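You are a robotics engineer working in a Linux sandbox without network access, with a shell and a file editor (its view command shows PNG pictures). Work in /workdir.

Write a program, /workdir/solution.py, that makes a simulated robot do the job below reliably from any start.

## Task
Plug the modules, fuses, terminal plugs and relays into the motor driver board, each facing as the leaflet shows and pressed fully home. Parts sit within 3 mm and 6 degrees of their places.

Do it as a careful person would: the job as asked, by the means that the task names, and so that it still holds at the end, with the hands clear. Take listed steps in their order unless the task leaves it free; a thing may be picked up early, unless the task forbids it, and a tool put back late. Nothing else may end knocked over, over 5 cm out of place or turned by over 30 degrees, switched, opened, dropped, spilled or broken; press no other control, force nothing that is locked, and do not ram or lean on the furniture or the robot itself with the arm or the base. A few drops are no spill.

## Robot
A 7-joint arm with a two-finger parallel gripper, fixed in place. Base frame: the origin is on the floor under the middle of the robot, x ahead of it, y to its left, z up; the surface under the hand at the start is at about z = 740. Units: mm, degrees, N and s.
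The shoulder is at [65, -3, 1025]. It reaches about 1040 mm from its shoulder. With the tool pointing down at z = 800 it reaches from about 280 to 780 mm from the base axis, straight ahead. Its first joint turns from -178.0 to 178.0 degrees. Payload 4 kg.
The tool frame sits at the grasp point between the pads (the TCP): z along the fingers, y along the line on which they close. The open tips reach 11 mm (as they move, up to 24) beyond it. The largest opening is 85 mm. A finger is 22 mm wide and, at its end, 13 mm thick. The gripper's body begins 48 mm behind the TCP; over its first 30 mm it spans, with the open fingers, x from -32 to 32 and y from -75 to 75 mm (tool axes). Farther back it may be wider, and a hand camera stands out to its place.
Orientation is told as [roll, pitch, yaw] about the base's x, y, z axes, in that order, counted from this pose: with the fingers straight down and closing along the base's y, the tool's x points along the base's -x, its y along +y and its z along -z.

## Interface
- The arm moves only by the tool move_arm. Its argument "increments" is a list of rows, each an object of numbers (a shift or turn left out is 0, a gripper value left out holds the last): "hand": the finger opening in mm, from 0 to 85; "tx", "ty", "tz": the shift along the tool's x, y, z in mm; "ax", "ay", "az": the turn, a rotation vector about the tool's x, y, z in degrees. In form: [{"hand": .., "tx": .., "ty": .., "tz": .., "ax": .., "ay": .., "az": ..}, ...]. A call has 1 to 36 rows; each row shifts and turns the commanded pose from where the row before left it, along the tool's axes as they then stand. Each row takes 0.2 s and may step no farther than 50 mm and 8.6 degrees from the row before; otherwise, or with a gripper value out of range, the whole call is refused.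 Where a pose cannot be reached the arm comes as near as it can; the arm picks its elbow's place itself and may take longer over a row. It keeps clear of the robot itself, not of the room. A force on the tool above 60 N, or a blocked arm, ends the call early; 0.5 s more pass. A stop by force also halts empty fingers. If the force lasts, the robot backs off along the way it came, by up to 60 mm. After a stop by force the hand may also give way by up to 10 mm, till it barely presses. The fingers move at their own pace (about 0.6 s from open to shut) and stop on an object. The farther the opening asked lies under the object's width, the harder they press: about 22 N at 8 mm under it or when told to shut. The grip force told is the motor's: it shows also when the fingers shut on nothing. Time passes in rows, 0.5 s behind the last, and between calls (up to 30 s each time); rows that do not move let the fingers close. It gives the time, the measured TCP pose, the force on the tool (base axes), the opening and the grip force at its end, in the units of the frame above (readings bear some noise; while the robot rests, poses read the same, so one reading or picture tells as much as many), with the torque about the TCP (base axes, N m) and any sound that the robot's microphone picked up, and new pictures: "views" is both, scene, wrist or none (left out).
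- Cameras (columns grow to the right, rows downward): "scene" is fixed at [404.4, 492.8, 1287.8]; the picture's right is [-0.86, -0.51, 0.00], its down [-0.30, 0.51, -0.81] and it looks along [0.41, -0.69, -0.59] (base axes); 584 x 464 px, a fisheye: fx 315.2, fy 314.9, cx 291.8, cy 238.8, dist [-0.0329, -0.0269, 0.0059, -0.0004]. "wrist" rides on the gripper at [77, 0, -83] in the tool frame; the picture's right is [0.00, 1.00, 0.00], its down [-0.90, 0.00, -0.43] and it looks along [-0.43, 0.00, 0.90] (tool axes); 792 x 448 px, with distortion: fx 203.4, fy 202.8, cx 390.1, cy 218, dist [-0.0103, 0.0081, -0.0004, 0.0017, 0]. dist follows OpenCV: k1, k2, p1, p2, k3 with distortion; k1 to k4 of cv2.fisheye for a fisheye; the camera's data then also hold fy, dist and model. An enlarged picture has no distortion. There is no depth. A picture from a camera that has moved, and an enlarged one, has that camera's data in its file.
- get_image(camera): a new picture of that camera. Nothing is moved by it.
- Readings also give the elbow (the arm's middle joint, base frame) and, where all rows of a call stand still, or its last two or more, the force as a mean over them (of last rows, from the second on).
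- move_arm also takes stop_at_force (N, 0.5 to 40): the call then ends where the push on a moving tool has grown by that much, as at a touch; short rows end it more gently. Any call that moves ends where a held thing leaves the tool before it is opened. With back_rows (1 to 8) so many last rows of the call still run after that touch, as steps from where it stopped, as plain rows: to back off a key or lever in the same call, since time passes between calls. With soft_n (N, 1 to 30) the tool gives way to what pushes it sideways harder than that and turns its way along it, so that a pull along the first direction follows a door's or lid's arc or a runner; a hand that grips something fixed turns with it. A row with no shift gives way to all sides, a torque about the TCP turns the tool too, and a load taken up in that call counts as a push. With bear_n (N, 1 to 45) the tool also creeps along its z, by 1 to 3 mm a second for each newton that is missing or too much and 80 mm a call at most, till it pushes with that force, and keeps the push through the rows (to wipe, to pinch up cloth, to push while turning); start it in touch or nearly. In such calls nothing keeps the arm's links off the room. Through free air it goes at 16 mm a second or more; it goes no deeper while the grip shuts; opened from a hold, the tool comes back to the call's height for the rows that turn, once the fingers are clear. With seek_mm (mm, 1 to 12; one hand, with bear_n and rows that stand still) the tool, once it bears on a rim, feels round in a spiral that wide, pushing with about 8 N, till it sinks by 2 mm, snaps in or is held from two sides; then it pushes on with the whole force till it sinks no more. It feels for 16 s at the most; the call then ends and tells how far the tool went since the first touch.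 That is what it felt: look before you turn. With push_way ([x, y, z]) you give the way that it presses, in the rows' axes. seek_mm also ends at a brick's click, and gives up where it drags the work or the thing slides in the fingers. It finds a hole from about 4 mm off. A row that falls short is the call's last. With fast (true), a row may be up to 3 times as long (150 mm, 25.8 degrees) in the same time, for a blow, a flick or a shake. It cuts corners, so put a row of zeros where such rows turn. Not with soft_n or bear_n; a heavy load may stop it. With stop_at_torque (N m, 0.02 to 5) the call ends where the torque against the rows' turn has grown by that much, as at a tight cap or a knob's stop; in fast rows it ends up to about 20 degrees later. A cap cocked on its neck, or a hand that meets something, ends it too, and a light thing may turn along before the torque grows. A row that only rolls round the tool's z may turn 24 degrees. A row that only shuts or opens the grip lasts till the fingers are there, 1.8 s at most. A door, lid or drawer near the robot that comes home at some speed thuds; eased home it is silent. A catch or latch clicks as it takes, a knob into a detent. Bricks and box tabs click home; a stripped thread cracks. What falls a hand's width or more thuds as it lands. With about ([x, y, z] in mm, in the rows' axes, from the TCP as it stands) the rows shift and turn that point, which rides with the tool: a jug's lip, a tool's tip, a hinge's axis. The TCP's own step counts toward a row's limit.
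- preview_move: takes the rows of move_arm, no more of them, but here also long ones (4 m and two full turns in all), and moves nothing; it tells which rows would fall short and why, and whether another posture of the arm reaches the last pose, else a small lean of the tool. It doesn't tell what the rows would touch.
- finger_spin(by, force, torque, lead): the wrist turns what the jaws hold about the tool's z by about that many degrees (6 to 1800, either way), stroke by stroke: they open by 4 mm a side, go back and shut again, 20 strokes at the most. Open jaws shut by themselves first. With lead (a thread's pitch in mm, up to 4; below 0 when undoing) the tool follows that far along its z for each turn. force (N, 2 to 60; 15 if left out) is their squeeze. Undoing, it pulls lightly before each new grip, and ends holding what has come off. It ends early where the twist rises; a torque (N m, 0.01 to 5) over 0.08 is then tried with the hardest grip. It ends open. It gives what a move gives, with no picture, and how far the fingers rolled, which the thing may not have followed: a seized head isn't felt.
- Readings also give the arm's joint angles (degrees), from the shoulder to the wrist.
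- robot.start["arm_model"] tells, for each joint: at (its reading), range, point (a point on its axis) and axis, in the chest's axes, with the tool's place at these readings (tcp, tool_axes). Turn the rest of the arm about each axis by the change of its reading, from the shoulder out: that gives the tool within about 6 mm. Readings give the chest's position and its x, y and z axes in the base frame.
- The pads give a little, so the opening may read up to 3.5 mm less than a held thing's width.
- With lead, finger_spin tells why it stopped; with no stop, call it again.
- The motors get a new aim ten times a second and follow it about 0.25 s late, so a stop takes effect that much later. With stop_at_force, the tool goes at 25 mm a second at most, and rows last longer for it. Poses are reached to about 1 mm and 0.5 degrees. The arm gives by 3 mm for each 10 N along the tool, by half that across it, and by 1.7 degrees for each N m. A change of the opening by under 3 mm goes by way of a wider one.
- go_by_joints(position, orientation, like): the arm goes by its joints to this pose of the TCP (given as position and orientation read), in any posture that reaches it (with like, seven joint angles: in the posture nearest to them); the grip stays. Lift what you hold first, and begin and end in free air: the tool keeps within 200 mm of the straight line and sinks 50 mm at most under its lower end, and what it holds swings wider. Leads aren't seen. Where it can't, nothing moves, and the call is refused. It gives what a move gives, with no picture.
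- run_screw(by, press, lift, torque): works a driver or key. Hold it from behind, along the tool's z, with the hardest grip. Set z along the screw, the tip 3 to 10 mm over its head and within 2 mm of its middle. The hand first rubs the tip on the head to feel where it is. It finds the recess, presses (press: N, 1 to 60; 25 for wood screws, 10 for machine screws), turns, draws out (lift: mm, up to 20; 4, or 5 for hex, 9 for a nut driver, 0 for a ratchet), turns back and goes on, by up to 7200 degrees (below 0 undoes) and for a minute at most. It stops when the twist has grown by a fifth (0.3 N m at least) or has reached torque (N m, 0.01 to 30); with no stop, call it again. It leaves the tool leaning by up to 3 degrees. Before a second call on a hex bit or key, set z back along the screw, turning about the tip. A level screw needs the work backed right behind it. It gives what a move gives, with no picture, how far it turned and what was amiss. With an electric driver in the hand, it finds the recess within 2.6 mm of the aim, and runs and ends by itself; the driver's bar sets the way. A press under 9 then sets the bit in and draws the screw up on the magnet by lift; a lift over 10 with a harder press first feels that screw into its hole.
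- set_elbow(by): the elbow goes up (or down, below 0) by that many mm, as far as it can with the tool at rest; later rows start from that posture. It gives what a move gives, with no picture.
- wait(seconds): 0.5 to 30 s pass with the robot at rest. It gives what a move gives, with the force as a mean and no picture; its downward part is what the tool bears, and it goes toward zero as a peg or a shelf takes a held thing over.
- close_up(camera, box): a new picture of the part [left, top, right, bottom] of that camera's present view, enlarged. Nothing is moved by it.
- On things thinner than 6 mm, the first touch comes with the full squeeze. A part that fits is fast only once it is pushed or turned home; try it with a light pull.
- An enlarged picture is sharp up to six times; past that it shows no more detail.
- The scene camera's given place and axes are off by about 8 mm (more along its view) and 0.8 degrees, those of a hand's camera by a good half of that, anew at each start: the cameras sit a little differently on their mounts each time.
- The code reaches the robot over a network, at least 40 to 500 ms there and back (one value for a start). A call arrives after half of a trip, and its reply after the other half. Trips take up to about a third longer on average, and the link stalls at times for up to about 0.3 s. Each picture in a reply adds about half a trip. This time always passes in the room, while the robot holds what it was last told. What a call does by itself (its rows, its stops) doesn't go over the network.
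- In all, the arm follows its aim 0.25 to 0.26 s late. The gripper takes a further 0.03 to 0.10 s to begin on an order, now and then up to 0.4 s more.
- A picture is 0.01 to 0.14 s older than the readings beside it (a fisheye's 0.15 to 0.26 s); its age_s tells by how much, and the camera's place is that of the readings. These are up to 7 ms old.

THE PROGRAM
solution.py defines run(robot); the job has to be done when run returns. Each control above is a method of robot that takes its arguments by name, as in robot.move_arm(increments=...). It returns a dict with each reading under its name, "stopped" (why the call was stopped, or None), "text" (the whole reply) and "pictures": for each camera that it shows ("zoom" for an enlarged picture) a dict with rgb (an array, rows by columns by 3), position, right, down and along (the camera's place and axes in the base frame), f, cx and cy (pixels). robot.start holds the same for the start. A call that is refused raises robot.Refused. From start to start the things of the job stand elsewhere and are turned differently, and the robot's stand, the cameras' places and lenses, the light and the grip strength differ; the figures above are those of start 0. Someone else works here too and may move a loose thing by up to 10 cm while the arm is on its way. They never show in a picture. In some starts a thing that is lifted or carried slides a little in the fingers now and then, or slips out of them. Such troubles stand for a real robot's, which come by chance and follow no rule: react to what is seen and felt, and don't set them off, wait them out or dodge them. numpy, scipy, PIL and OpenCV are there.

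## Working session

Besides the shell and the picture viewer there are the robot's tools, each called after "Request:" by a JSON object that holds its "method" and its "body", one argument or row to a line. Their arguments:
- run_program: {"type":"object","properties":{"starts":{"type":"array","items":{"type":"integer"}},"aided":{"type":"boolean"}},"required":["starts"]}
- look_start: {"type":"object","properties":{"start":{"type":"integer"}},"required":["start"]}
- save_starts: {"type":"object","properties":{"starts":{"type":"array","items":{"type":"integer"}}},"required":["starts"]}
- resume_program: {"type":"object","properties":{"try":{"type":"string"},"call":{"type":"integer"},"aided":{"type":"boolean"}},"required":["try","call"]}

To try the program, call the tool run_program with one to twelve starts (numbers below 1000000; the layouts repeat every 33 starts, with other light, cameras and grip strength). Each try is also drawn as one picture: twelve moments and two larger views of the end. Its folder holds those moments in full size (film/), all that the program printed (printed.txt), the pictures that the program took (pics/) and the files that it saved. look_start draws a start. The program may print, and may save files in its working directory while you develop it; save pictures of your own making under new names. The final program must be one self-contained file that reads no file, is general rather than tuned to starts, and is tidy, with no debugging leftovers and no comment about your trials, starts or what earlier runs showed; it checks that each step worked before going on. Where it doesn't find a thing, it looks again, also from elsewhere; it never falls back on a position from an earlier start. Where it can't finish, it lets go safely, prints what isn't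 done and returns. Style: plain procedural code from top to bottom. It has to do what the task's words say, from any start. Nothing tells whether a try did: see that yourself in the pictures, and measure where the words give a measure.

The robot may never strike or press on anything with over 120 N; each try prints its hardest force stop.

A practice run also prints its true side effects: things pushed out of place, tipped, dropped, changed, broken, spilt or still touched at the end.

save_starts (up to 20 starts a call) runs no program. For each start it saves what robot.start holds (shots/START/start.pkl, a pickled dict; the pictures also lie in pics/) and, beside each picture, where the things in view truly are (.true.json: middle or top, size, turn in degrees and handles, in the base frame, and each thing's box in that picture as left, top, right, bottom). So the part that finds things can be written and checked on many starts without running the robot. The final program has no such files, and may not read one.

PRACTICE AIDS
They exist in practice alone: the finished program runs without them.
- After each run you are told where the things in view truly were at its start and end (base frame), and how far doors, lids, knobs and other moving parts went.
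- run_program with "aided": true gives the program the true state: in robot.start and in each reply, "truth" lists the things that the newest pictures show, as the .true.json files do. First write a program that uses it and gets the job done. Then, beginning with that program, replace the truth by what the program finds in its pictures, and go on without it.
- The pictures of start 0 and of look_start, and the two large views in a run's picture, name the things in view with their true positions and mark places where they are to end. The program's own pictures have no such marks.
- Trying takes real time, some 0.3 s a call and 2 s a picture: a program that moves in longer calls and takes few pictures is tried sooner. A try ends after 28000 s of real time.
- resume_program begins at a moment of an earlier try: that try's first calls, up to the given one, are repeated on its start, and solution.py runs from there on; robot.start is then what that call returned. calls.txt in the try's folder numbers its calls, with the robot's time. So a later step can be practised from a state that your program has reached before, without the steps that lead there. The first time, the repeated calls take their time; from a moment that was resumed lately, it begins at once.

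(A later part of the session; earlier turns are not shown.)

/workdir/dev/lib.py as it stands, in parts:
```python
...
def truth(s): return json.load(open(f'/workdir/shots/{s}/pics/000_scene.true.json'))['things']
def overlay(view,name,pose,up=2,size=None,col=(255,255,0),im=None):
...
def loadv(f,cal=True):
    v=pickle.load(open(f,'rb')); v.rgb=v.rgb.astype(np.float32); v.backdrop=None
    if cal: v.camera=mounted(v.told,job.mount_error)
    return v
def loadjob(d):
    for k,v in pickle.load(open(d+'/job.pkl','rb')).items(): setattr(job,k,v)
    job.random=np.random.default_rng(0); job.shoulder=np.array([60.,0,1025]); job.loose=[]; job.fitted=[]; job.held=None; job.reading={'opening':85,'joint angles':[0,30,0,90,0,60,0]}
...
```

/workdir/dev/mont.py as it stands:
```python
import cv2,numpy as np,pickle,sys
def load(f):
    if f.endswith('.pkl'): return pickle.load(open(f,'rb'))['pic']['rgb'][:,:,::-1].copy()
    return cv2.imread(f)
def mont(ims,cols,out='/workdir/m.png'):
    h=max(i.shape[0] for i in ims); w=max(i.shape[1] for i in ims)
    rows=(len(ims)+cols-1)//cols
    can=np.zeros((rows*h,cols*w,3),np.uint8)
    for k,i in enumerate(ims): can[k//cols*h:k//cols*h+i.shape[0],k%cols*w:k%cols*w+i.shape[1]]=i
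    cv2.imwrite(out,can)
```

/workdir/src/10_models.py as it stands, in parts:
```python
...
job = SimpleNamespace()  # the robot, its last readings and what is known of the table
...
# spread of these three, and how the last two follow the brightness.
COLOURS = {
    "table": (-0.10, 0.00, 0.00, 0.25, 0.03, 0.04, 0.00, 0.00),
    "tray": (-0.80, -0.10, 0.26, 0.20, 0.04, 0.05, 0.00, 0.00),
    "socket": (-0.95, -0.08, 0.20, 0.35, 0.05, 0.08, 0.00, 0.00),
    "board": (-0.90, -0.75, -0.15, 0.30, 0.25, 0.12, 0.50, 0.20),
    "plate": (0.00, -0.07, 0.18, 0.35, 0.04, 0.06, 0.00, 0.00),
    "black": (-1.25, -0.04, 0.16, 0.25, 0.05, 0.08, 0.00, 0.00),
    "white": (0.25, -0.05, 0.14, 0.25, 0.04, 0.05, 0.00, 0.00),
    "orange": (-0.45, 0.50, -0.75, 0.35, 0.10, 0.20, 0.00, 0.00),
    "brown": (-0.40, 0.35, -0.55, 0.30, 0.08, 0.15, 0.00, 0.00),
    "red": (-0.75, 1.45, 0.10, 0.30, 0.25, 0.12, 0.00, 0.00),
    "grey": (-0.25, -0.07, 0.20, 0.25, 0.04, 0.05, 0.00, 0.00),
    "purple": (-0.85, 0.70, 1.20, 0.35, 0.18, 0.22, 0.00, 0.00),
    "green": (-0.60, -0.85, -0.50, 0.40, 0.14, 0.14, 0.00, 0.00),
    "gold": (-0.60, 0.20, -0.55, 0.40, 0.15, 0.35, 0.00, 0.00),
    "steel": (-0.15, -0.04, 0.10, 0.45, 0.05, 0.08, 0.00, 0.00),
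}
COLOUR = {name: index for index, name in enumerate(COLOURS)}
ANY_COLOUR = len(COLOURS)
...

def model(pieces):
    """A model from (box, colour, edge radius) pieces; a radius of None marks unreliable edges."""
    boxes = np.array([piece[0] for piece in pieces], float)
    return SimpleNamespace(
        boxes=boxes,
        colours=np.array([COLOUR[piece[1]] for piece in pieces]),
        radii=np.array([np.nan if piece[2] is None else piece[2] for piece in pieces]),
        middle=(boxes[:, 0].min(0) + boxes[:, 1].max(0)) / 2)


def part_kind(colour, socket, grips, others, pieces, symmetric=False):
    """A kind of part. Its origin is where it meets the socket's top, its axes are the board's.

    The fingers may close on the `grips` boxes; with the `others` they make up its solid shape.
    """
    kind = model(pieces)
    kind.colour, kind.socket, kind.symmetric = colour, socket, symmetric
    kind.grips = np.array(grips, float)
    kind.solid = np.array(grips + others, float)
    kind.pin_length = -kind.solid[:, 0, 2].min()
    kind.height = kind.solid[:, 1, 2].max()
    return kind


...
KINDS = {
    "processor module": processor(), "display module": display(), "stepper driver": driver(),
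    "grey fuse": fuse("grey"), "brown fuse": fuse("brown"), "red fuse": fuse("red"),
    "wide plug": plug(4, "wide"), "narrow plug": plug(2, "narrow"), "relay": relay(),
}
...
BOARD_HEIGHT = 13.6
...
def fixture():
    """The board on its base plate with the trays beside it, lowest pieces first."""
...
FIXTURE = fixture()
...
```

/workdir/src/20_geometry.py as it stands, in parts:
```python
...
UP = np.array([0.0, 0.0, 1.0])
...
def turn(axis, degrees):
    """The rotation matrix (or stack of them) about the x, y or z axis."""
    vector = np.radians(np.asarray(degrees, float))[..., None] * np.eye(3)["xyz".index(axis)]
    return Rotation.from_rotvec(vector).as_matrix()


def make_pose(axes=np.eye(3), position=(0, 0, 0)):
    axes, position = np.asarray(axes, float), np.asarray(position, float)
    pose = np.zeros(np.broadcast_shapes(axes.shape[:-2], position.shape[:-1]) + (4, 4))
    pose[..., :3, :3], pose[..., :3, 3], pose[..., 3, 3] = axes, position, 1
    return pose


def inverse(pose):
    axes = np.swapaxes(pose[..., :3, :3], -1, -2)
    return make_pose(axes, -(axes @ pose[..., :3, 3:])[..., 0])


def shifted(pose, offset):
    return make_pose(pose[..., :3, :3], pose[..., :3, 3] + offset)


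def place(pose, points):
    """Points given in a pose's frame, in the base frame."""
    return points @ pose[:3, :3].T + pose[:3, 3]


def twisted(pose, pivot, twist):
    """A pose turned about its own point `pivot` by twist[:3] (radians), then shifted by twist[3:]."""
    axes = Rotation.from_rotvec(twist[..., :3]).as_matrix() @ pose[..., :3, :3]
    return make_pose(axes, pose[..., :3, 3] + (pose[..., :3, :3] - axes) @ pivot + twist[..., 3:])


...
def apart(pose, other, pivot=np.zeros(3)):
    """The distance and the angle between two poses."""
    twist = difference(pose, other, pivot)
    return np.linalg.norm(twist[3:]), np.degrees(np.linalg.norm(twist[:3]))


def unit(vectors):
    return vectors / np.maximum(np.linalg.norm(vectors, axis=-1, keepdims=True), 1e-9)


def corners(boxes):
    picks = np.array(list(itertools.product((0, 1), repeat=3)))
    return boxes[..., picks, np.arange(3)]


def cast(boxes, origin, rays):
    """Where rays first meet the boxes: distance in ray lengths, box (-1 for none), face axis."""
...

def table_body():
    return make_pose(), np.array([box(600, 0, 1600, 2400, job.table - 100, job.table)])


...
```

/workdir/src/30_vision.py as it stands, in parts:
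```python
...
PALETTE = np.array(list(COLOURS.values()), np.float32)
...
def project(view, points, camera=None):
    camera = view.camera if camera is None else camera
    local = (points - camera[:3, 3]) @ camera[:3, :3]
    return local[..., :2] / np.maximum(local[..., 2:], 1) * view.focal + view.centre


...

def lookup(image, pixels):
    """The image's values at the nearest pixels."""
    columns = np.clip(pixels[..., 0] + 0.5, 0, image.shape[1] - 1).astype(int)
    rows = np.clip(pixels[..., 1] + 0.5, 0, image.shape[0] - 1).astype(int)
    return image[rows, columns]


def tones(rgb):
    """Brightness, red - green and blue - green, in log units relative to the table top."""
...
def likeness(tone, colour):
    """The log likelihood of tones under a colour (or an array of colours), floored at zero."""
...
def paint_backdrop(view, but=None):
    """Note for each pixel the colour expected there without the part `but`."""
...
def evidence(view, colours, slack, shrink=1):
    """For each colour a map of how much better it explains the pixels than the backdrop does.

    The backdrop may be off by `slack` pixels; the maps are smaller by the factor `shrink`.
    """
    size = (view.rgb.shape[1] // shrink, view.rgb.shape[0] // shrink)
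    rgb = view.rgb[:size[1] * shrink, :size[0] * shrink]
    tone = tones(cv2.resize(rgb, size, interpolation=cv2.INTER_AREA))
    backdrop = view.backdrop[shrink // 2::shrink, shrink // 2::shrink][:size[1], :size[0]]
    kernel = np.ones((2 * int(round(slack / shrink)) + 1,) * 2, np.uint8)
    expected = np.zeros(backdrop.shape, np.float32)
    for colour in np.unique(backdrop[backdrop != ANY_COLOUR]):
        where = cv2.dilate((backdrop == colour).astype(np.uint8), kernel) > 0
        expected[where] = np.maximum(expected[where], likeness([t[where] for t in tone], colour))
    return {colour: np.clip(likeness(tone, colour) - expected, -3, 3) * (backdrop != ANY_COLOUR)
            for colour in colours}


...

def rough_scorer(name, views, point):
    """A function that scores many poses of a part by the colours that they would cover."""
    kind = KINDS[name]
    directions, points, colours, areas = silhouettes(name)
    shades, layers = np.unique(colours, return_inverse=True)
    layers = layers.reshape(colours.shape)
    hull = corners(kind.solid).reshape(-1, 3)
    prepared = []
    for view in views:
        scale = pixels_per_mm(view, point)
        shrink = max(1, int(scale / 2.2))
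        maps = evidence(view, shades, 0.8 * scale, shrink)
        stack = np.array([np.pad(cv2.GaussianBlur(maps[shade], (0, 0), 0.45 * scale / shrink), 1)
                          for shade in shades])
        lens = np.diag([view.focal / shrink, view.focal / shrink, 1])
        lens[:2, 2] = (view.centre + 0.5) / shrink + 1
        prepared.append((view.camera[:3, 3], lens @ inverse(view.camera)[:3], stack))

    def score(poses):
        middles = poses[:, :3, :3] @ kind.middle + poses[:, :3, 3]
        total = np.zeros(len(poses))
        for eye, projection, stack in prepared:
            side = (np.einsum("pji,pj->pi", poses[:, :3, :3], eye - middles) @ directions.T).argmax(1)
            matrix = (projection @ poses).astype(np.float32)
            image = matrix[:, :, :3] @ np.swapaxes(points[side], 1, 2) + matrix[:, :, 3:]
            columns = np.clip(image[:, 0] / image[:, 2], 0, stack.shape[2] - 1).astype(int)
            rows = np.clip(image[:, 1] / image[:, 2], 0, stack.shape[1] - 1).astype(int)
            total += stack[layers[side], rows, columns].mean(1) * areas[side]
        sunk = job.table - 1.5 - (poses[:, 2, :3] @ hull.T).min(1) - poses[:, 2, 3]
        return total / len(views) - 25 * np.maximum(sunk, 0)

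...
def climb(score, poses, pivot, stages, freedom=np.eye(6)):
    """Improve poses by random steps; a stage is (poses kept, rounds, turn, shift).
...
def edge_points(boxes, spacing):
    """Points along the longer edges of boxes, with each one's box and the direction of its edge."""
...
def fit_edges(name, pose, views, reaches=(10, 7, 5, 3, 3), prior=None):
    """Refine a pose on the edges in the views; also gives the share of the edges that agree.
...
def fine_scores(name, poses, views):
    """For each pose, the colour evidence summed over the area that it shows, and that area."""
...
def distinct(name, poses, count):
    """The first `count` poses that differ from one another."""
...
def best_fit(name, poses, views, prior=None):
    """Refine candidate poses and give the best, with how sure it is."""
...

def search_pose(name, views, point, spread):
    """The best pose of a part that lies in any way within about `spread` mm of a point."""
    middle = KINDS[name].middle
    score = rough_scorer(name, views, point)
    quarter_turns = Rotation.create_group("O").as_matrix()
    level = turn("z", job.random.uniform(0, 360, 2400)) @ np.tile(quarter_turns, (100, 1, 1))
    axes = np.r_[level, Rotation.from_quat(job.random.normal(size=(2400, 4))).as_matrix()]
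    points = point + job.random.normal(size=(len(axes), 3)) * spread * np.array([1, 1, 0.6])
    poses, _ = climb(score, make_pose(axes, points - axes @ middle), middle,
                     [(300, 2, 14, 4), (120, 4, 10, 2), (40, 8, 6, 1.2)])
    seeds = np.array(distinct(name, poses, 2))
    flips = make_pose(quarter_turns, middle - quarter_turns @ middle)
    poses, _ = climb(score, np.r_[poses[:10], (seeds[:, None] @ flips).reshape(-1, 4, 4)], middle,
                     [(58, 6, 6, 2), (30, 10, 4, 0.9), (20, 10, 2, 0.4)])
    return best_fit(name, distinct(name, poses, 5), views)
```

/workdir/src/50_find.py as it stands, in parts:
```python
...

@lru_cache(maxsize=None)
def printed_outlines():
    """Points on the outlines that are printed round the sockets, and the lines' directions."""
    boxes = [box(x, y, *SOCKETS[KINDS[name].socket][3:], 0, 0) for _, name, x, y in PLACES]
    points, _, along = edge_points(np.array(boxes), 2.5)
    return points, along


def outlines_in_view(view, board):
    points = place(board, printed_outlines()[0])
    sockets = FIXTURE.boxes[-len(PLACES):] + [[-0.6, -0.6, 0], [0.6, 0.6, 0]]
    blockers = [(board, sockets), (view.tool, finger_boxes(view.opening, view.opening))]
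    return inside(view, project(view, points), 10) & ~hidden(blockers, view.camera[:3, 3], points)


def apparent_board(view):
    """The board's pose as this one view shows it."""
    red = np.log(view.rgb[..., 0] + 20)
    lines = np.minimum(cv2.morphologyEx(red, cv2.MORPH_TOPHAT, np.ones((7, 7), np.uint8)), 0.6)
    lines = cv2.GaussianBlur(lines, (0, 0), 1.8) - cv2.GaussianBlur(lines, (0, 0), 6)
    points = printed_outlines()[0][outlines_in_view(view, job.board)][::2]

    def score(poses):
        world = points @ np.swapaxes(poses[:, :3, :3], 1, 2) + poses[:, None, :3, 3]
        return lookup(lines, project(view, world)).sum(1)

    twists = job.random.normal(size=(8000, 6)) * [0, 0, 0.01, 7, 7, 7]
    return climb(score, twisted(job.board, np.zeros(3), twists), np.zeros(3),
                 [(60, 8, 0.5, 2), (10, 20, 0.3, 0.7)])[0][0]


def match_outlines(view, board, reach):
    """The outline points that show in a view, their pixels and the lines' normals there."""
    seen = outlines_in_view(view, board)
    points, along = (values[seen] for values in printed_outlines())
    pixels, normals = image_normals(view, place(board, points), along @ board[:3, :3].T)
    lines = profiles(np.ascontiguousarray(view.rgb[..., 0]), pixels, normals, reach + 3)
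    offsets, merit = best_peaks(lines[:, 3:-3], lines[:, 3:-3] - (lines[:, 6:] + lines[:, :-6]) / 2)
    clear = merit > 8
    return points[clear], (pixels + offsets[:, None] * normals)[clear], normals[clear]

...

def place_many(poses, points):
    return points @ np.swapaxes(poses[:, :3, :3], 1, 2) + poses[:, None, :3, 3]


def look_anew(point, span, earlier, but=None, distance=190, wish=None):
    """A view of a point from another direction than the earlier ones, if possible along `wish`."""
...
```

```bash
cd /workdir; python3 - <<'E'
import re
p='src/10_models.py'; s=open(p).read()
a=s.index('COLOURS = {'); b=s.index('COLOUR = {name')
new='''COLOURS = {
    "table": (-0.08, 0.00, 0.00, 0.22, 0.020, 0.025, -0.04, 0.04),
    "tray": (-0.78, -0.09, 0.19, 0.22, 0.025, 0.030, -0.02, 0.04),
    "socket": (-1.00, -0.08, 0.17, 0.33, 0.040, 0.040, 0.00, 0.05),
    "board": (-0.85, -0.69, -0.13, 0.28, 0.170, 0.060, 0.64, 0.26),
    "plate": (-0.15, -0.09, 0.16, 0.32, 0.035, 0.030, 0.01, 0.08),
    "black": (-1.28, -0.04, 0.11, 0.33, 0.045, 0.075, -0.04, 0.10),
    "white": (0.27, -0.06, 0.12, 0.23, 0.025, 0.030, -0.04, 0.07),
    "orange": (-0.60, 0.43, -0.68, 0.35, 0.075, 0.230, -0.10, 0.28),
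    "brown": (-0.44, 0.28, -0.40, 0.32, 0.065, 0.140, -0.10, 0.24),
    "red": (-0.61, 0.98, 0.07, 0.33, 0.250, 0.060, -0.44, 0.15),
    "grey": (-0.22, -0.08, 0.18, 0.32, 0.025, 0.030, -0.04, 0.07),
    "purple": (-1.00, 0.50, 1.00, 0.45, 0.170, 0.250, -0.14, -0.16),
    "green": (-0.64, -0.70, -0.34, 0.36, 0.140, 0.070, -0.05, 0.14),
    "gold": (-0.95, 0.14, -0.37, 0.45, 0.090, 0.250, -0.07, 0.04),
    "steel": (-0.10, -0.06, 0.12, 0.45, 0.055, 0.055, -0.04, 0.08),
}
'''
open(p,'w').write(s[:a]+new+s[b:])
E
export OMP_NUM_THREADS=1; time python3 dev/t7.py 2>&1 | sort -n -s -k1,1
```

```text
1 5 stepper driver [-0.58 -0.46 -1.31] tilt 5/0 dyaw -0 agree 0.64 match 2.54 lead 145 BAD
1 9 display module [ 2.95 -6.18 -7.53] tilt 173/0 dyaw 7 agree 0.27 match 1.41 lead 26 BAD
2 4 stepper driver [-0.89 -0.51 -0.47] tilt 3/0 dyaw -0 agree 0.69 match 2.26 lead 149 BAD
2 5 stepper driver [ 0.25 -1.17 -0.72] tilt 3/0 dyaw -0 agree 0.66 match 2.00 lead 186 BAD
2 9 display module [ 0.14 -0.44 -1.35] tilt 1/0 dyaw -1 agree 0.70 match 1.75 lead 24 
2 10 processor module [-1.12 -0.25 -0.86] tilt 7/0 dyaw -1 agree 0.62 match 2.49 lead 332 BAD
4 7 wide plug [-0.37  0.23 -0.71] tilt 94/90 dyaw 1 agree 0.75 match 2.81 lead 160 BAD
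7 6 wide plug [-0.06  0.51 -0.82] tilt 87/90 dyaw -1 agree 0.60 match 2.73 lead 184 BAD
9 3 stepper driver [-0.67  0.33 -0.99] tilt 5/0 dyaw 0 agree 0.67 match 2.41 lead 185 BAD
10 9 display module [-1.12 -0.37 -0.63] tilt 179/180 dyaw -180 agree 0.75 match 2.91 lead 3 BAD
11 14 grey fuse [ 0.75 -0.4  -0.48] tilt 114/114 dyaw 0 agree 0.87 match 0.90 lead 109 
12 9 display module [ 0.1  -0.44 -0.5 ] tilt 180/180 dyaw 0 agree 0.77 match 2.88 lead 1 
14 6 wide plug [ 1.03 -0.37 -1.49] tilt 1/0 dyaw -0 agree 0.71 match 2.48 lead 168 BAD
17 0 relay [-0.23 -0.83 -0.98] tilt 91/90 dyaw 13 agree 0.48 match 2.17 lead 46 
17 8 display module [-0.06 -1.21 -0.84] tilt 179/180 dyaw -179 agree 0.84 match 2.95 lead 2 BAD
19 9 display module [-0.9  -0.78 -0.92] tilt 180/180 dyaw -180 agree 0.91 match 2.93 lead 2 BAD
real	1m55.602s
user	2m54.182s
sys	0m41.650s
```

```bash
cd /workdir; export OMP_NUM_THREADS=1; cat > dev/t8.py <<'E'
from lib import *
ims=[]
for a in sys.argv[1:]:
    s,i=map(int,a.split(':')); d=glob.glob(f'runs/01[12]_start{s}')[0]; loadjob(d); f=pickle.load(open(d+'/fits.pkl','rb'))[i]
    for k in range(2):
        v=loadv(f'{d}/p{i:02d}_{k}.pkl'); ims.append(overlay(v,f.name,f.pose,1,(480,400)))
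mont(ims,4)
E
python3 dev/t8.py 1:9 2:9 1:5 2:10 17:0 10:9
```

```text
(no output)
```

View /workdir/m.png

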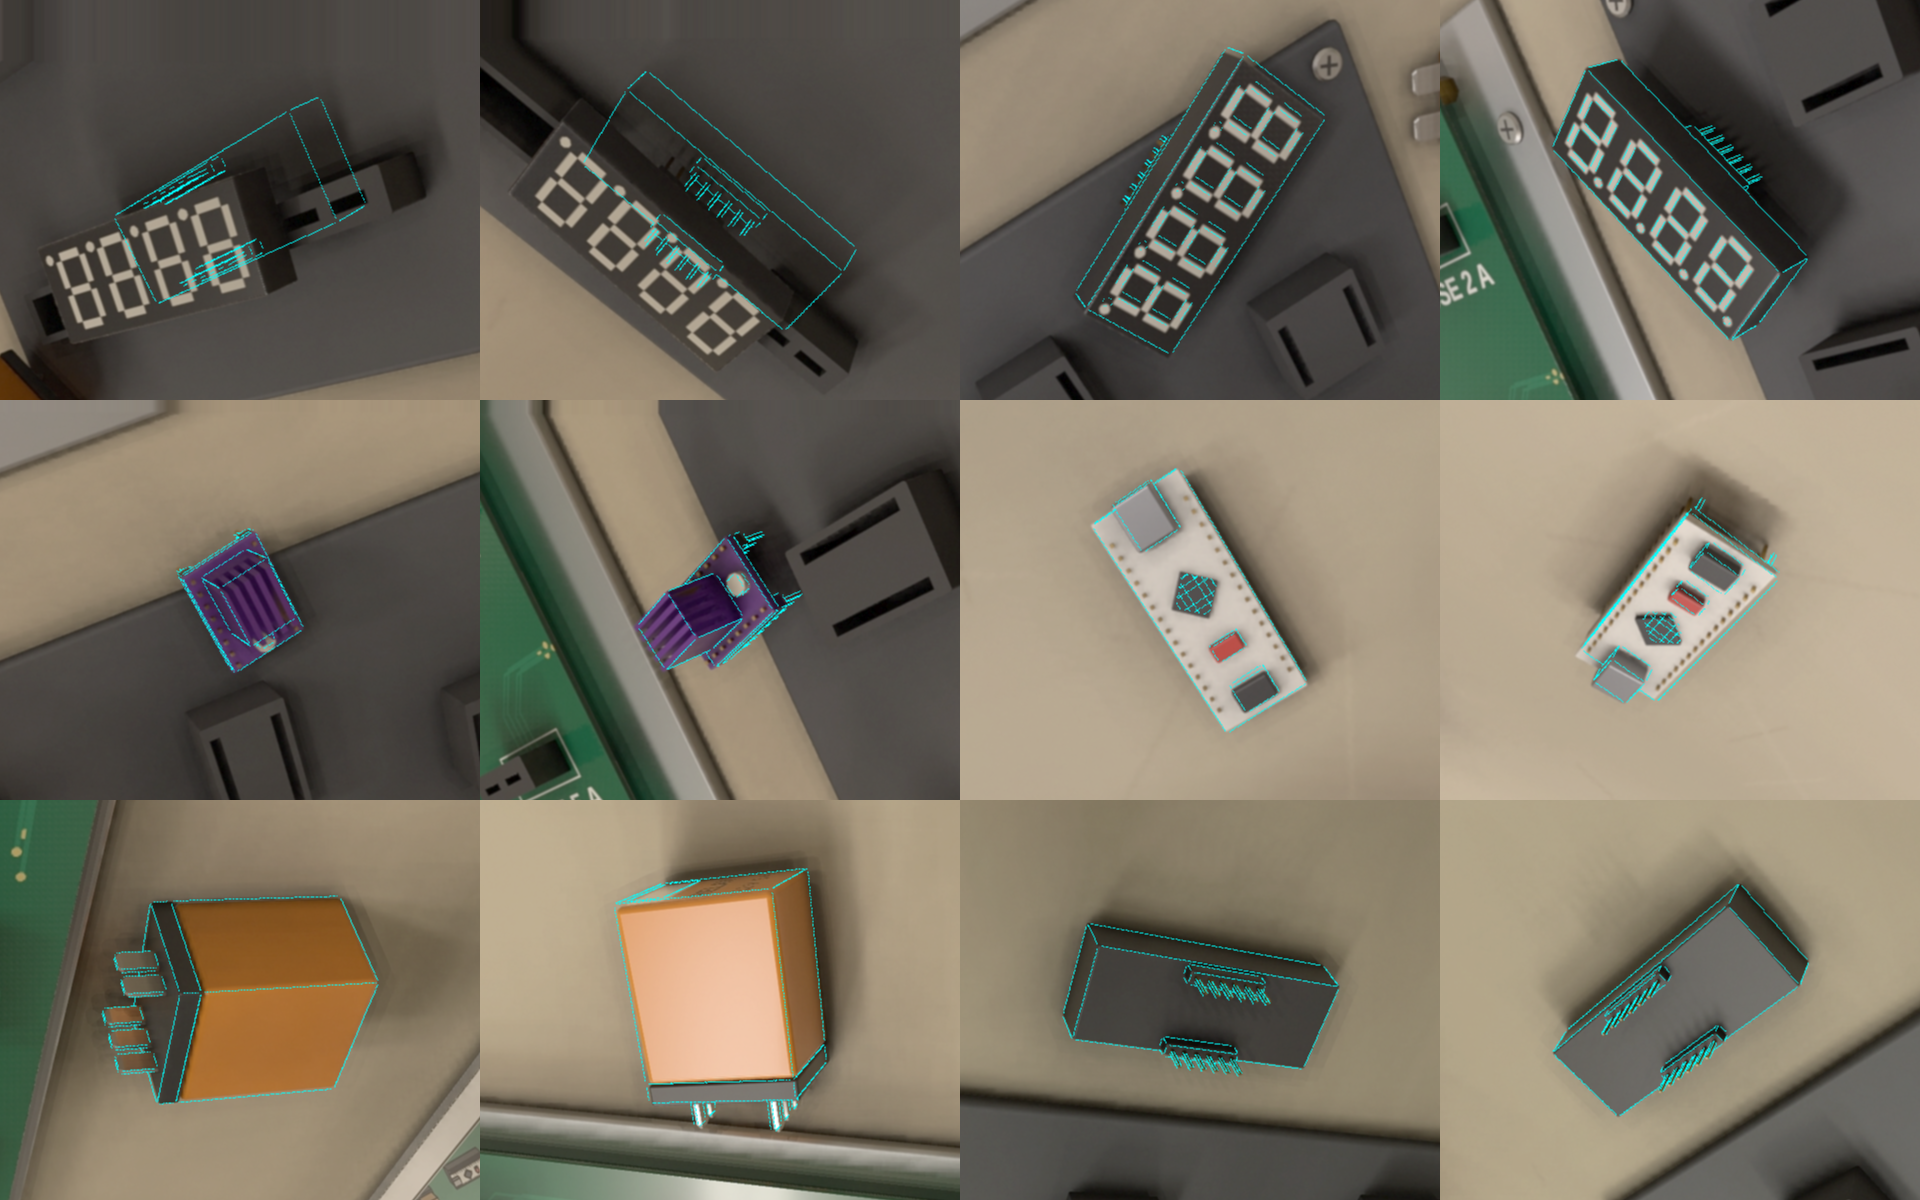

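```bash
cd /workdir; export OMP_NUM_THREADS=1; python3 - <<'E'
p='src/10_models.py'; s=open(p).read()
s=s.replace('''    kind.pin_length = -kind.solid[:, 0, 2].min()
''','''    kind.hull = corners(kind.solid).reshape(-1, 3)
    kind.pin_length = -kind.solid[:, 0, 2].min()
''')
s=s.replace('''def model(pieces):''','''def corners(boxes):
    picks = np.array(list(itertools.product((0, 1), repeat=3)))
    return boxes[..., picks, np.arange(3)]


def model(pieces):''')
open(p,'w').write(s)
p='src/20_geometry.py'; s=open(p).read()
s=s.replace('''def corners(boxes):
    picks = np.array(list(itertools.product((0, 1), repeat=3)))
    return boxes[..., picks, np.arange(3)]
''','''def levelled(pose, pivot, down):
    """A pose tipped about its own point `pivot` until its own direction `down` points down."""
    axis = np.cross(pose[:3, :3] @ down, -UP)
    angle = np.arctan2(np.linalg.norm(axis), -(pose[:3, :3] @ down)[2])
    return twisted(pose, pivot, np.r_[unit(axis + [1e-7, 0, 0]) * angle, 0, 0, 0])
''')
s=s.replace('''def twisted(pose''','''def place_many(poses, points):
    return points @ np.swapaxes(poses[:, :3, :3], 1, 2) + poses[:, None, :3, 3]


def twisted(pose''')
s=s.replace('''def table_body():''','''@lru_cache(maxsize=None)
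def rests(name):
    """The ways in which a part can lie: its direction that points down, and the tip it takes to fall."""
    kind = KINDS[name]
    volumes = np.prod(kind.solid[:, 1] - kind.solid[:, 0], axis=1)
    weight = volumes @ kind.solid.mean(1) / volumes.sum()
    found = []
    for plane in np.unique(ConvexHull(kind.hull).equations.round(6), axis=0):
        down, across = plane[:3], np.linalg.svd(plane[None, :3])[2][1:]
        feet = kind.hull[abs(kind.hull @ down + plane[3]) < 0.01]
        margin = -ConvexHull((feet - weight) @ across.T).equations[:, 2].max()
        if margin > 0:
            found.append((down, np.degrees(np.arctan2(margin, -plane[3] - weight @ down))))
    return found


@lru_cache(maxsize=None)
def relief():
    """The fixture's height over the table in millimetre cells, with the board in the middle."""
    heights = np.zeros((241, 801), np.float32)
    for low, high in FIXTURE.boxes:
        left, near, right, far = np.round(np.r_[low[:2] + [401, 121], high[:2] + [400, 120]]).astype(int)
        heights[near:far, left:right] = high[2] + BOARD_HEIGHT
    return heights


def lookup(image, pixels):
    """The image's values at the nearest pixels."""
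    columns = np.clip(pixels[..., 0] + 0.5, 0, image.shape[1] - 1).astype(int)
    rows = np.clip(pixels[..., 1] + 0.5, 0, image.shape[0] - 1).astype(int)
    return image[rows, columns]


def above_ground(points):
    """How high points are over the table or the fixture."""
    cells = place(inverse(job.board), points)[..., :2] + [400, 120]
    return points[..., 2] - job.table - lookup(relief(), cells)


def table_body():''')
open(p,'w').write(s)
p='src/50_find.py'; s=open(p).read()
s=s.replace('''def place_many(poses, points):
    return points @ np.swapaxes(poses[:, :3, :3], 1, 2) + poses[:, None, :3, 3]


''','')
s=s.replace('''        world = points @ np.swapaxes(poses[:, :3, :3], 1, 2) + poses[:, None, :3, 3]
        return lookup(lines, project(view, world)).sum(1)''','''        return lookup(lines, project(view, place_many(poses, points))).sum(1)''')
open(p,'w').write(s)
p='src/30_vision.py'; s=open(p).read()
s=s.replace('''def lookup(image, pixels):
    """The image's values at the nearest pixels."""
    columns = np.clip(pixels[..., 0] + 0.5, 0, image.shape[1] - 1).astype(int)
    rows = np.clip(pixels[..., 1] + 0.5, 0, image.shape[0] - 1).astype(int)
    return image[rows, columns]


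''','')
s=s.replace('''def rough_scorer(name, views, point):
    """A function that scores many poses of a part by the colours that they would cover."""''','''def rough_scorer(name, views, point, slack=0.0):
    """A function that scores many poses of a part by the colours within `slack` mm of their own."""''')
s=s.replace('''    hull = corners(kind.solid).reshape(-1, 3)
    prepared = []''','''    body = edge_points(kind.grips, 9)[0]
    prepared = []''')
s=s.replace('''        stack = np.array([np.pad(cv2.GaussianBlur(maps[shade], (0, 0), 0.45 * scale / shrink), 1)
                          for shade in shades])''','''        kernel = np.ones((2 * int(round(slack * scale / shrink)) + 1,) * 2, np.uint8)
        stack = np.array([np.pad(cv2.GaussianBlur(cv2.dilate(maps[shade], kernel), (0, 0),
                                                  (0.45 + slack / 2) * scale / shrink), 1)
                          for shade in shades])''')
s=s.replace('''        sunk = job.table - 1.5 - (poses[:, 2, :3] @ hull.T).min(1) - poses[:, 2, 3]
        return total / len(views) - 25 * np.maximum(sunk, 0)''','''        lowest = np.minimum((poses[:, 2, :3] @ kind.hull.T).min(1) + poses[:, 2, 3] - job.table,
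                            above_ground(place_many(poses, body)).min(1))
        return total / len(views) + 40 * np.minimum(lowest + 1.5, 0)''')
a=s.index('def search_pose')
s=s[:a]+'''def settle(fit, views):
    """Lay a fitted part flat on its support, if it nearly is and the views bear that out."""
    kind = KINDS[fit.name]
    down = min((down for down, _ in rests(fit.name)), key=lambda down: fit.pose[2, :3] @ down)
    pose = levelled(fit.pose, kind.middle, down)
    gap = above_ground(place(pose, edge_points(kind.solid, 2)[0])).min()
    if apart(pose, fit.pose)[1] < 12 and abs(gap) < 2.5:
        pose = shifted(pose, -gap * UP)
        stiffness = np.diag([1e6, 1e6, 10, 0.05, 0.05, 300])
        pose, agreement = fit_edges(fit.name, pose, views, (7, 5, 3, 3), (pose, stiffness))
        if agreement > 0.85 * fit.agreement:
            fit.pose, fit.agreement = pose, agreement
    return fit


def search_pose(name, views, point, spread):
    """The best pose of a part that lies in any way within about `spread` mm of a point."""
    middle = KINDS[name].middle
    quarter_turns = Rotation.create_group("O").as_matrix()
    level = turn("z", job.random.uniform(0, 360, 2400)) @ np.tile(quarter_turns, (100, 1, 1))
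    axes = np.r_[level, Rotation.from_quat(job.random.normal(size=(2400, 4))).as_matrix()]
    points = point + job.random.normal(size=(len(axes), 3)) * spread * np.array([1, 1, 0.6])
    poses, _ = climb(rough_scorer(name, views, point, 1.0), make_pose(axes, points - axes @ middle),
                     middle, [(300, 2, 14, 4), (150, 3, 10, 3)])
    score = rough_scorer(name, views, point)
    poses, _ = climb(score, poses, middle, [(120, 3, 10, 2), (40, 8, 6, 1.2)])
    seeds = np.array(distinct(name, poses, 2))
    flips = make_pose(quarter_turns, middle - quarter_turns @ middle)
    poses, _ = climb(score, np.r_[poses[:10], (seeds[:, None] @ flips).reshape(-1, 4, 4)], middle,
                     [(58, 6, 6, 2), (30, 10, 4, 0.9), (20, 10, 2, 0.4)])
    return settle(best_fit(name, distinct(name, poses, 5), views), views)
'''
open(p,'w').write(s)
E
cat > dev/t9.py <<'E'
from lib import *
for k in KINDS: print(k,[(tuple(d.round(2).tolist()),round(t)) for d,t in rests(k)])
E
python3 dev/t9.py; time python3 dev/t7.py 2>&1 | sort -n -s -k1,1
```

```text
processor module [((-1.0, -0.0, -0.0), 5), ((-0.04, 0.0, 1.0), 36), ((0.0, -1.0, 0.0), 12), ((0.0, 0.0, -1.0), 45), ((-0.0, 1.0, -0.0), 12), ((1.0, 0.0, 0.0), 5)]
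display module [((-1.0, -0.0, -0.0), 8), ((0.0, -1.0, 0.0), 21), ((0.0, 0.0, -1.0), 28), ((0.0, 0.0, 1.0), 63), ((-0.0, 1.0, -0.0), 21), ((1.0, 0.0, 0.0), 8)]
stepper driver [((-0.87, -0.0, 0.49), 34), ((0.0, -0.97, 0.23), 26), ((-0.0, -0.0, -1.0), 30), ((-0.0, -0.0, 1.0), 23), ((-0.0, 0.97, 0.23), 26), ((0.99, 0.0, 0.15), 20)]
grey fuse [((-1.0, -0.0, -0.0), 14), ((0.0, -1.0, -0.05), 59), ((-0.0, -0.0, -1.0), 2), ((-0.0, -0.0, 1.0), 23), ((-0.0, 1.0, -0.05), 59), ((1.0, -0.0, 0.0), 14)]
brown fuse [((-1.0, -0.0, -0.0), 14), ((0.0, -1.0, -0.05), 59), ((-0.0, -0.0, -1.0), 2), ((-0.0, -0.0, 1.0), 23), ((-0.0, 1.0, -0.05), 59), ((1.0, -0.0, 0.0), 14)]
red fuse [((-1.0, -0.0, -0.0), 14), ((0.0, -1.0, -0.05), 59), ((-0.0, -0.0, -1.0), 2), ((-0.0, -0.0, 1.0), 23), ((-0.0, 1.0, -0.05), 59), ((1.0, -0.0, 0.0), 14)]
wide plug [((-1.0, -0.0, -0.0), 20), ((0.0, -1.0, 0.0), 26), ((-0.0, -0.81, -0.58), 9), ((0.0, 0.0, -1.0), 8), ((-0.0, -0.0, 1.0), 38), ((-0.0, 1.0, -0.0), 29), ((1.0, -0.0, 0.0), 20)]
narrow plug [((-1.0, -0.0, -0.0), 36), ((0.0, -1.0, 0.0), 27), ((-0.0, -0.81, -0.58), 9), ((0.0, 0.0, -1.0), 8), ((-0.0, -0.0, 1.0), 32), ((-0.0, 1.0, -0.0), 30), ((1.0, -0.0, 0.0), 36)]
relay [((-1.0, -0.0, -0.0), 52), ((0.0, -1.0, 0.0), 38), ((-0.0, -0.0, -1.0), 14), ((-0.0, -0.0, 1.0), 31), ((0.0, 1.0, -0.0), 38), ((1.0, -0.0, -0.0), 52)]
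1 9 display module [ 4.77 -8.25 -2.88] tilt 172/0 dyaw -1 agree 0.19 match 1.30 lead 10 BAD
2 4 stepper driver [-0.89 -0.51 -0.47] tilt 3/0 dyaw -0 agree 0.69 match 2.26 lead 150 BAD
4 12 grey fuse [ 0.15 -1.27  0.53] tilt 74/87 dyaw 0 agree 0.49 match 2.26 lead 146 BAD
7 6 wide plug [-0.05  0.54 -0.82] tilt 87/90 dyaw -1 agree 0.60 match 2.74 lead 184 BAD
10 9 display module [-1.09 -0.38 -0.46] tilt 180/180 dyaw -180 agree 0.75 match 2.91 lead 2 BAD
10 13 brown fuse [-0.94 -0.21 -0.02] tilt 87/90 dyaw 1 agree 0.66 match 2.67 lead 351 BAD
11 14 grey fuse [ 0.75 -0.39 -0.48] tilt 115/114 dyaw 0 agree 0.85 match 0.89 lead 108 
12 9 display module [ 0.1  -0.35 -0.39] tilt 180/180 dyaw 0 agree 0.81 match 2.88 lead 4 
14 6 wide plug [ 1.03 -0.37 -1.48] tilt 1/0 dyaw -0 agree 0.71 match 2.48 lead 147 BAD
16 9 display module [-1.28  0.3  -0.38] tilt 180/180 dyaw -180 agree 0.71 match 2.92 lead 11 BAD
17 0 relay [-0.45 -0.45 -0.32] tilt 90/90 dyaw -179 agree 0.45 match 2.17 lead 76 
17 8 display module [-0.07 -1.19 -0.36] tilt 180/180 dyaw -179 agree 0.84 match 2.95 lead 11 BAD
17 13 grey fuse [ 0.29 -0.52  1.19] tilt 72/87 dyaw 0 agree 0.64 match 2.21 lead 148 BAD
19 1 relay [-0.68 -0.63 -0.08] tilt 91/91 dyaw -1 agree 0.50 match 2.43 lead 90 
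19 9 display module [-1.06 -0.83 -0.6 ] tilt 180/180 dyaw 0 agree 0.86 match 2.93 lead 0 
real	2m25.015s
user	4m8.633s
sys	0m23.716s
```

```bash
cd /workdir; export OMP_NUM_THREADS=1; cat > dev/t9.py <<'E'
from lib import *
d='runs/012_start1'; loadjob(d); T=[t for t in truth(1) if t['name']!='leaflet']; t=T[9]; name='display module'; kind=KINDS[name]
vs=[loadv(f'{d}/p09_{k}.pkl') for k in range(2)]
for v in vs: paint_backdrop(v)
c=np.array(t['centre'],float); R=turn('z',t['yaw']); P=make_pose(R,c-R@kind.middle); print(t)
P,a=fit_edges(name,P,vs); print(a,place(P,kind.middle))
F=pickle.load(open(d+'/fits.pkl','rb'))[9].pose
for sl in (0,1,2): print(sl,rough_scorer(name,vs,c,sl)(np.array([P,F])))
print(fine_scores(name,[P,F],vs))
ims=[]
for v in vs:
    m=evidence(v,[COLOUR['black'],COLOUR['white']],3); ims.append(overlay(v,name,P,1))
    for k in m: ims.append(cv2.cvtColor(np.clip(128+m[k]*42,0,255).astype(np.uint8),cv2.COLOR_GRAY2BGR))
mont(ims,3)
E
python3 dev/t9.py
```

```text
{'name': 'display module', 'centre': [562.0, -127.0, 755.0], 'size': [50.0, 19.0, 18.0], 'yaw': 87.0, 'tilt': 0, 'foot_top_z': [746.0, 764.0], 'box': [475, 217, 488, 227]}
0.6232558139534884 [ 561.27 -127.23  754.89]
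0 [831.59 995.79]
1 [2335.35 2240.92]
2 [2568.07 2497.72]
(array([1209.51, 1179.14]), array([1005.84,  915.68]))
```

View /workdir/m.png

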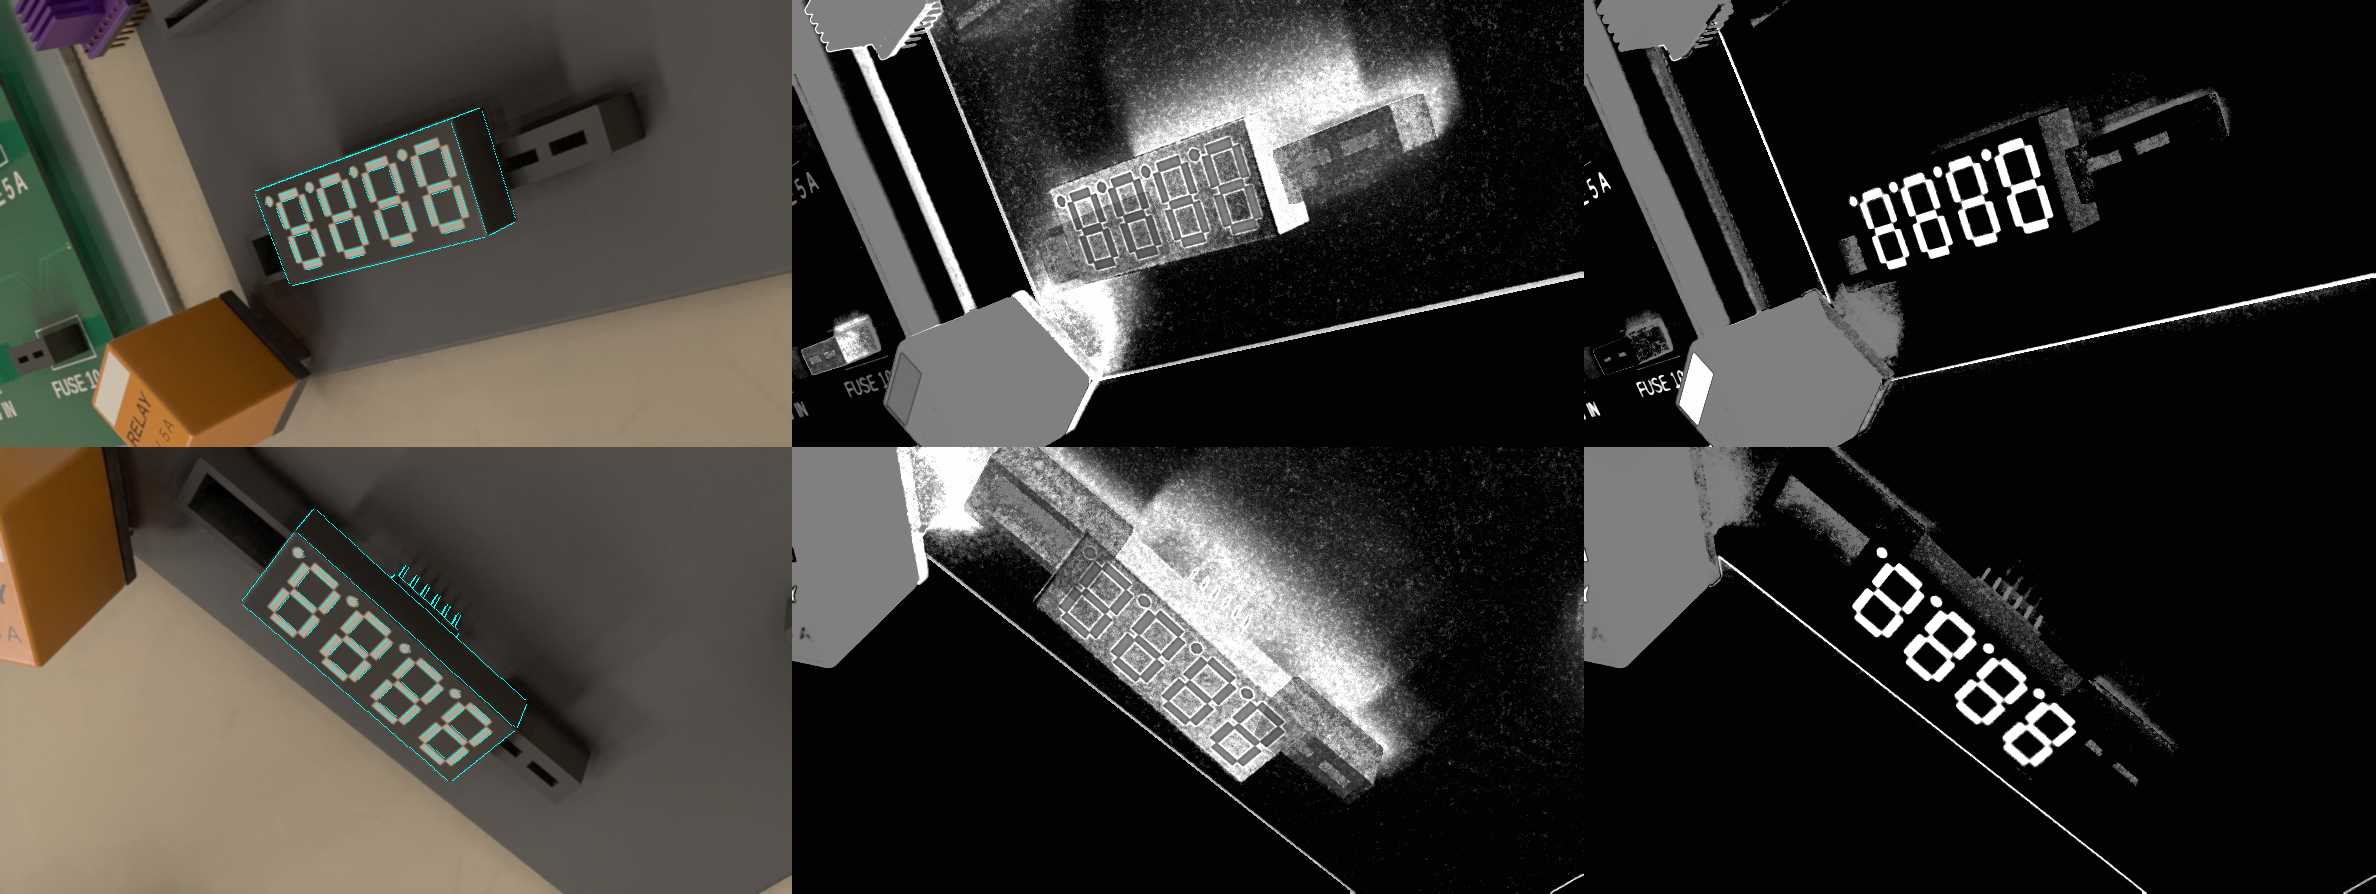

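```bash
cd /workdir; export OMP_NUM_THREADS=1; python3 - <<'E'
p='src/30_vision.py'; s=open(p).read()
old=s[s.index("    expected = np.zeros(backdrop.shape, np.float32)"):s.index("@lru_cache(maxsize=None)\ndef silhouettes")]
new='''    expected, shaded = np.zeros((2,) + backdrop.shape, np.float32)
    for colour in np.unique(backdrop[backdrop != ANY_COLOUR]):
        where = cv2.dilate((backdrop == colour).astype(np.uint8), kernel) > 0
        bright, *hue = (values[where] for values in tone)
        expected[where] = np.maximum(expected[where], likeness([bright, *hue], colour))
        lit = np.maximum(bright, PALETTE[colour, 0])
        shaded[where] = np.maximum(shaded[where], likeness([lit, *hue], colour))
    maps = {}
    for colour in colours:
        own = likeness(tone, colour)
        most = np.clip(own - shaded, 0, 2.2) + 0.8  # what may be a shadow counts for little
        maps[colour] = np.clip(own - expected, -3, most) * (backdrop != ANY_COLOUR)
    return maps


'''
s=s.replace(old,new)
s=s.replace("apart(pose, fit.pose)[1] < 12 and abs(gap) < 2.5","apart(pose, fit.pose)[1] < 25 and abs(gap) < 2.5")
open(p,'w').write(s)
E
time python3 dev/t7.py 2>&1 | sort -n -s -k1,1;  python3 dev/t8.py 4:12 17:13 14:6 11:14
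```

```text
1 2 relay [-0.44  3.18 -3.18] tilt 3/0 dyaw 1 agree 0.35 match 1.74 lead 273 BAD
1 9 display module [-0.73 -0.23 -0.11] tilt 1/0 dyaw 0 agree 0.62 match 0.97 lead 146 
2 4 stepper driver [-0.89 -0.52 -0.46] tilt 3/0 dyaw -0 agree 0.68 match 2.23 lead 147 BAD
4 7 wide plug [-0.37  0.23 -0.71] tilt 94/90 dyaw 1 agree 0.75 match 2.80 lead 143 BAD
5 9 display module [-0.83 -0.45 -0.72] tilt 1/0 dyaw 0 agree 0.75 match 0.83 lead 83 
10 9 display module [-1.09 -0.38 -0.46] tilt 180/180 dyaw -180 agree 0.75 match 2.47 lead 0 BAD
10 13 brown fuse [-0.94 -0.21 -0.02] tilt 87/90 dyaw 1 agree 0.66 match 2.67 lead 342 BAD
11 14 grey fuse [ 0.74 -0.4  -0.48] tilt 114/114 dyaw 0 agree 0.87 match 0.85 lead 120 
12 9 display module [ 0.1  -0.35 -0.39] tilt 180/180 dyaw -180 agree 0.81 match 2.57 lead 0 BAD
14 6 wide plug [ 1.04 -0.34 -1.5 ] tilt 1/0 dyaw -0 agree 0.71 match 2.44 lead 150 BAD
16 9 display module [-1.28  0.3  -0.38] tilt 180/180 dyaw 0 agree 0.70 match 2.74 lead 16 
17 0 relay [-0.43 -0.68 -0.33] tilt 90/90 dyaw 179 agree 0.44 match 2.09 lead 68 
17 8 display module [-0.07 -1.19 -0.36] tilt 180/180 dyaw -179 agree 0.85 match 2.65 lead 8 BAD
19 1 relay [-0.68 -0.62 -0.12] tilt 91/91 dyaw -1 agree 0.48 match 2.38 lead 102 
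19 9 display module [-1.06 -0.83 -0.6 ] tilt 180/180 dyaw -180 agree 0.87 match 2.73 lead 0 BAD
real	2m23.136s
user	3m46.476s
sys	0m33.832s
```

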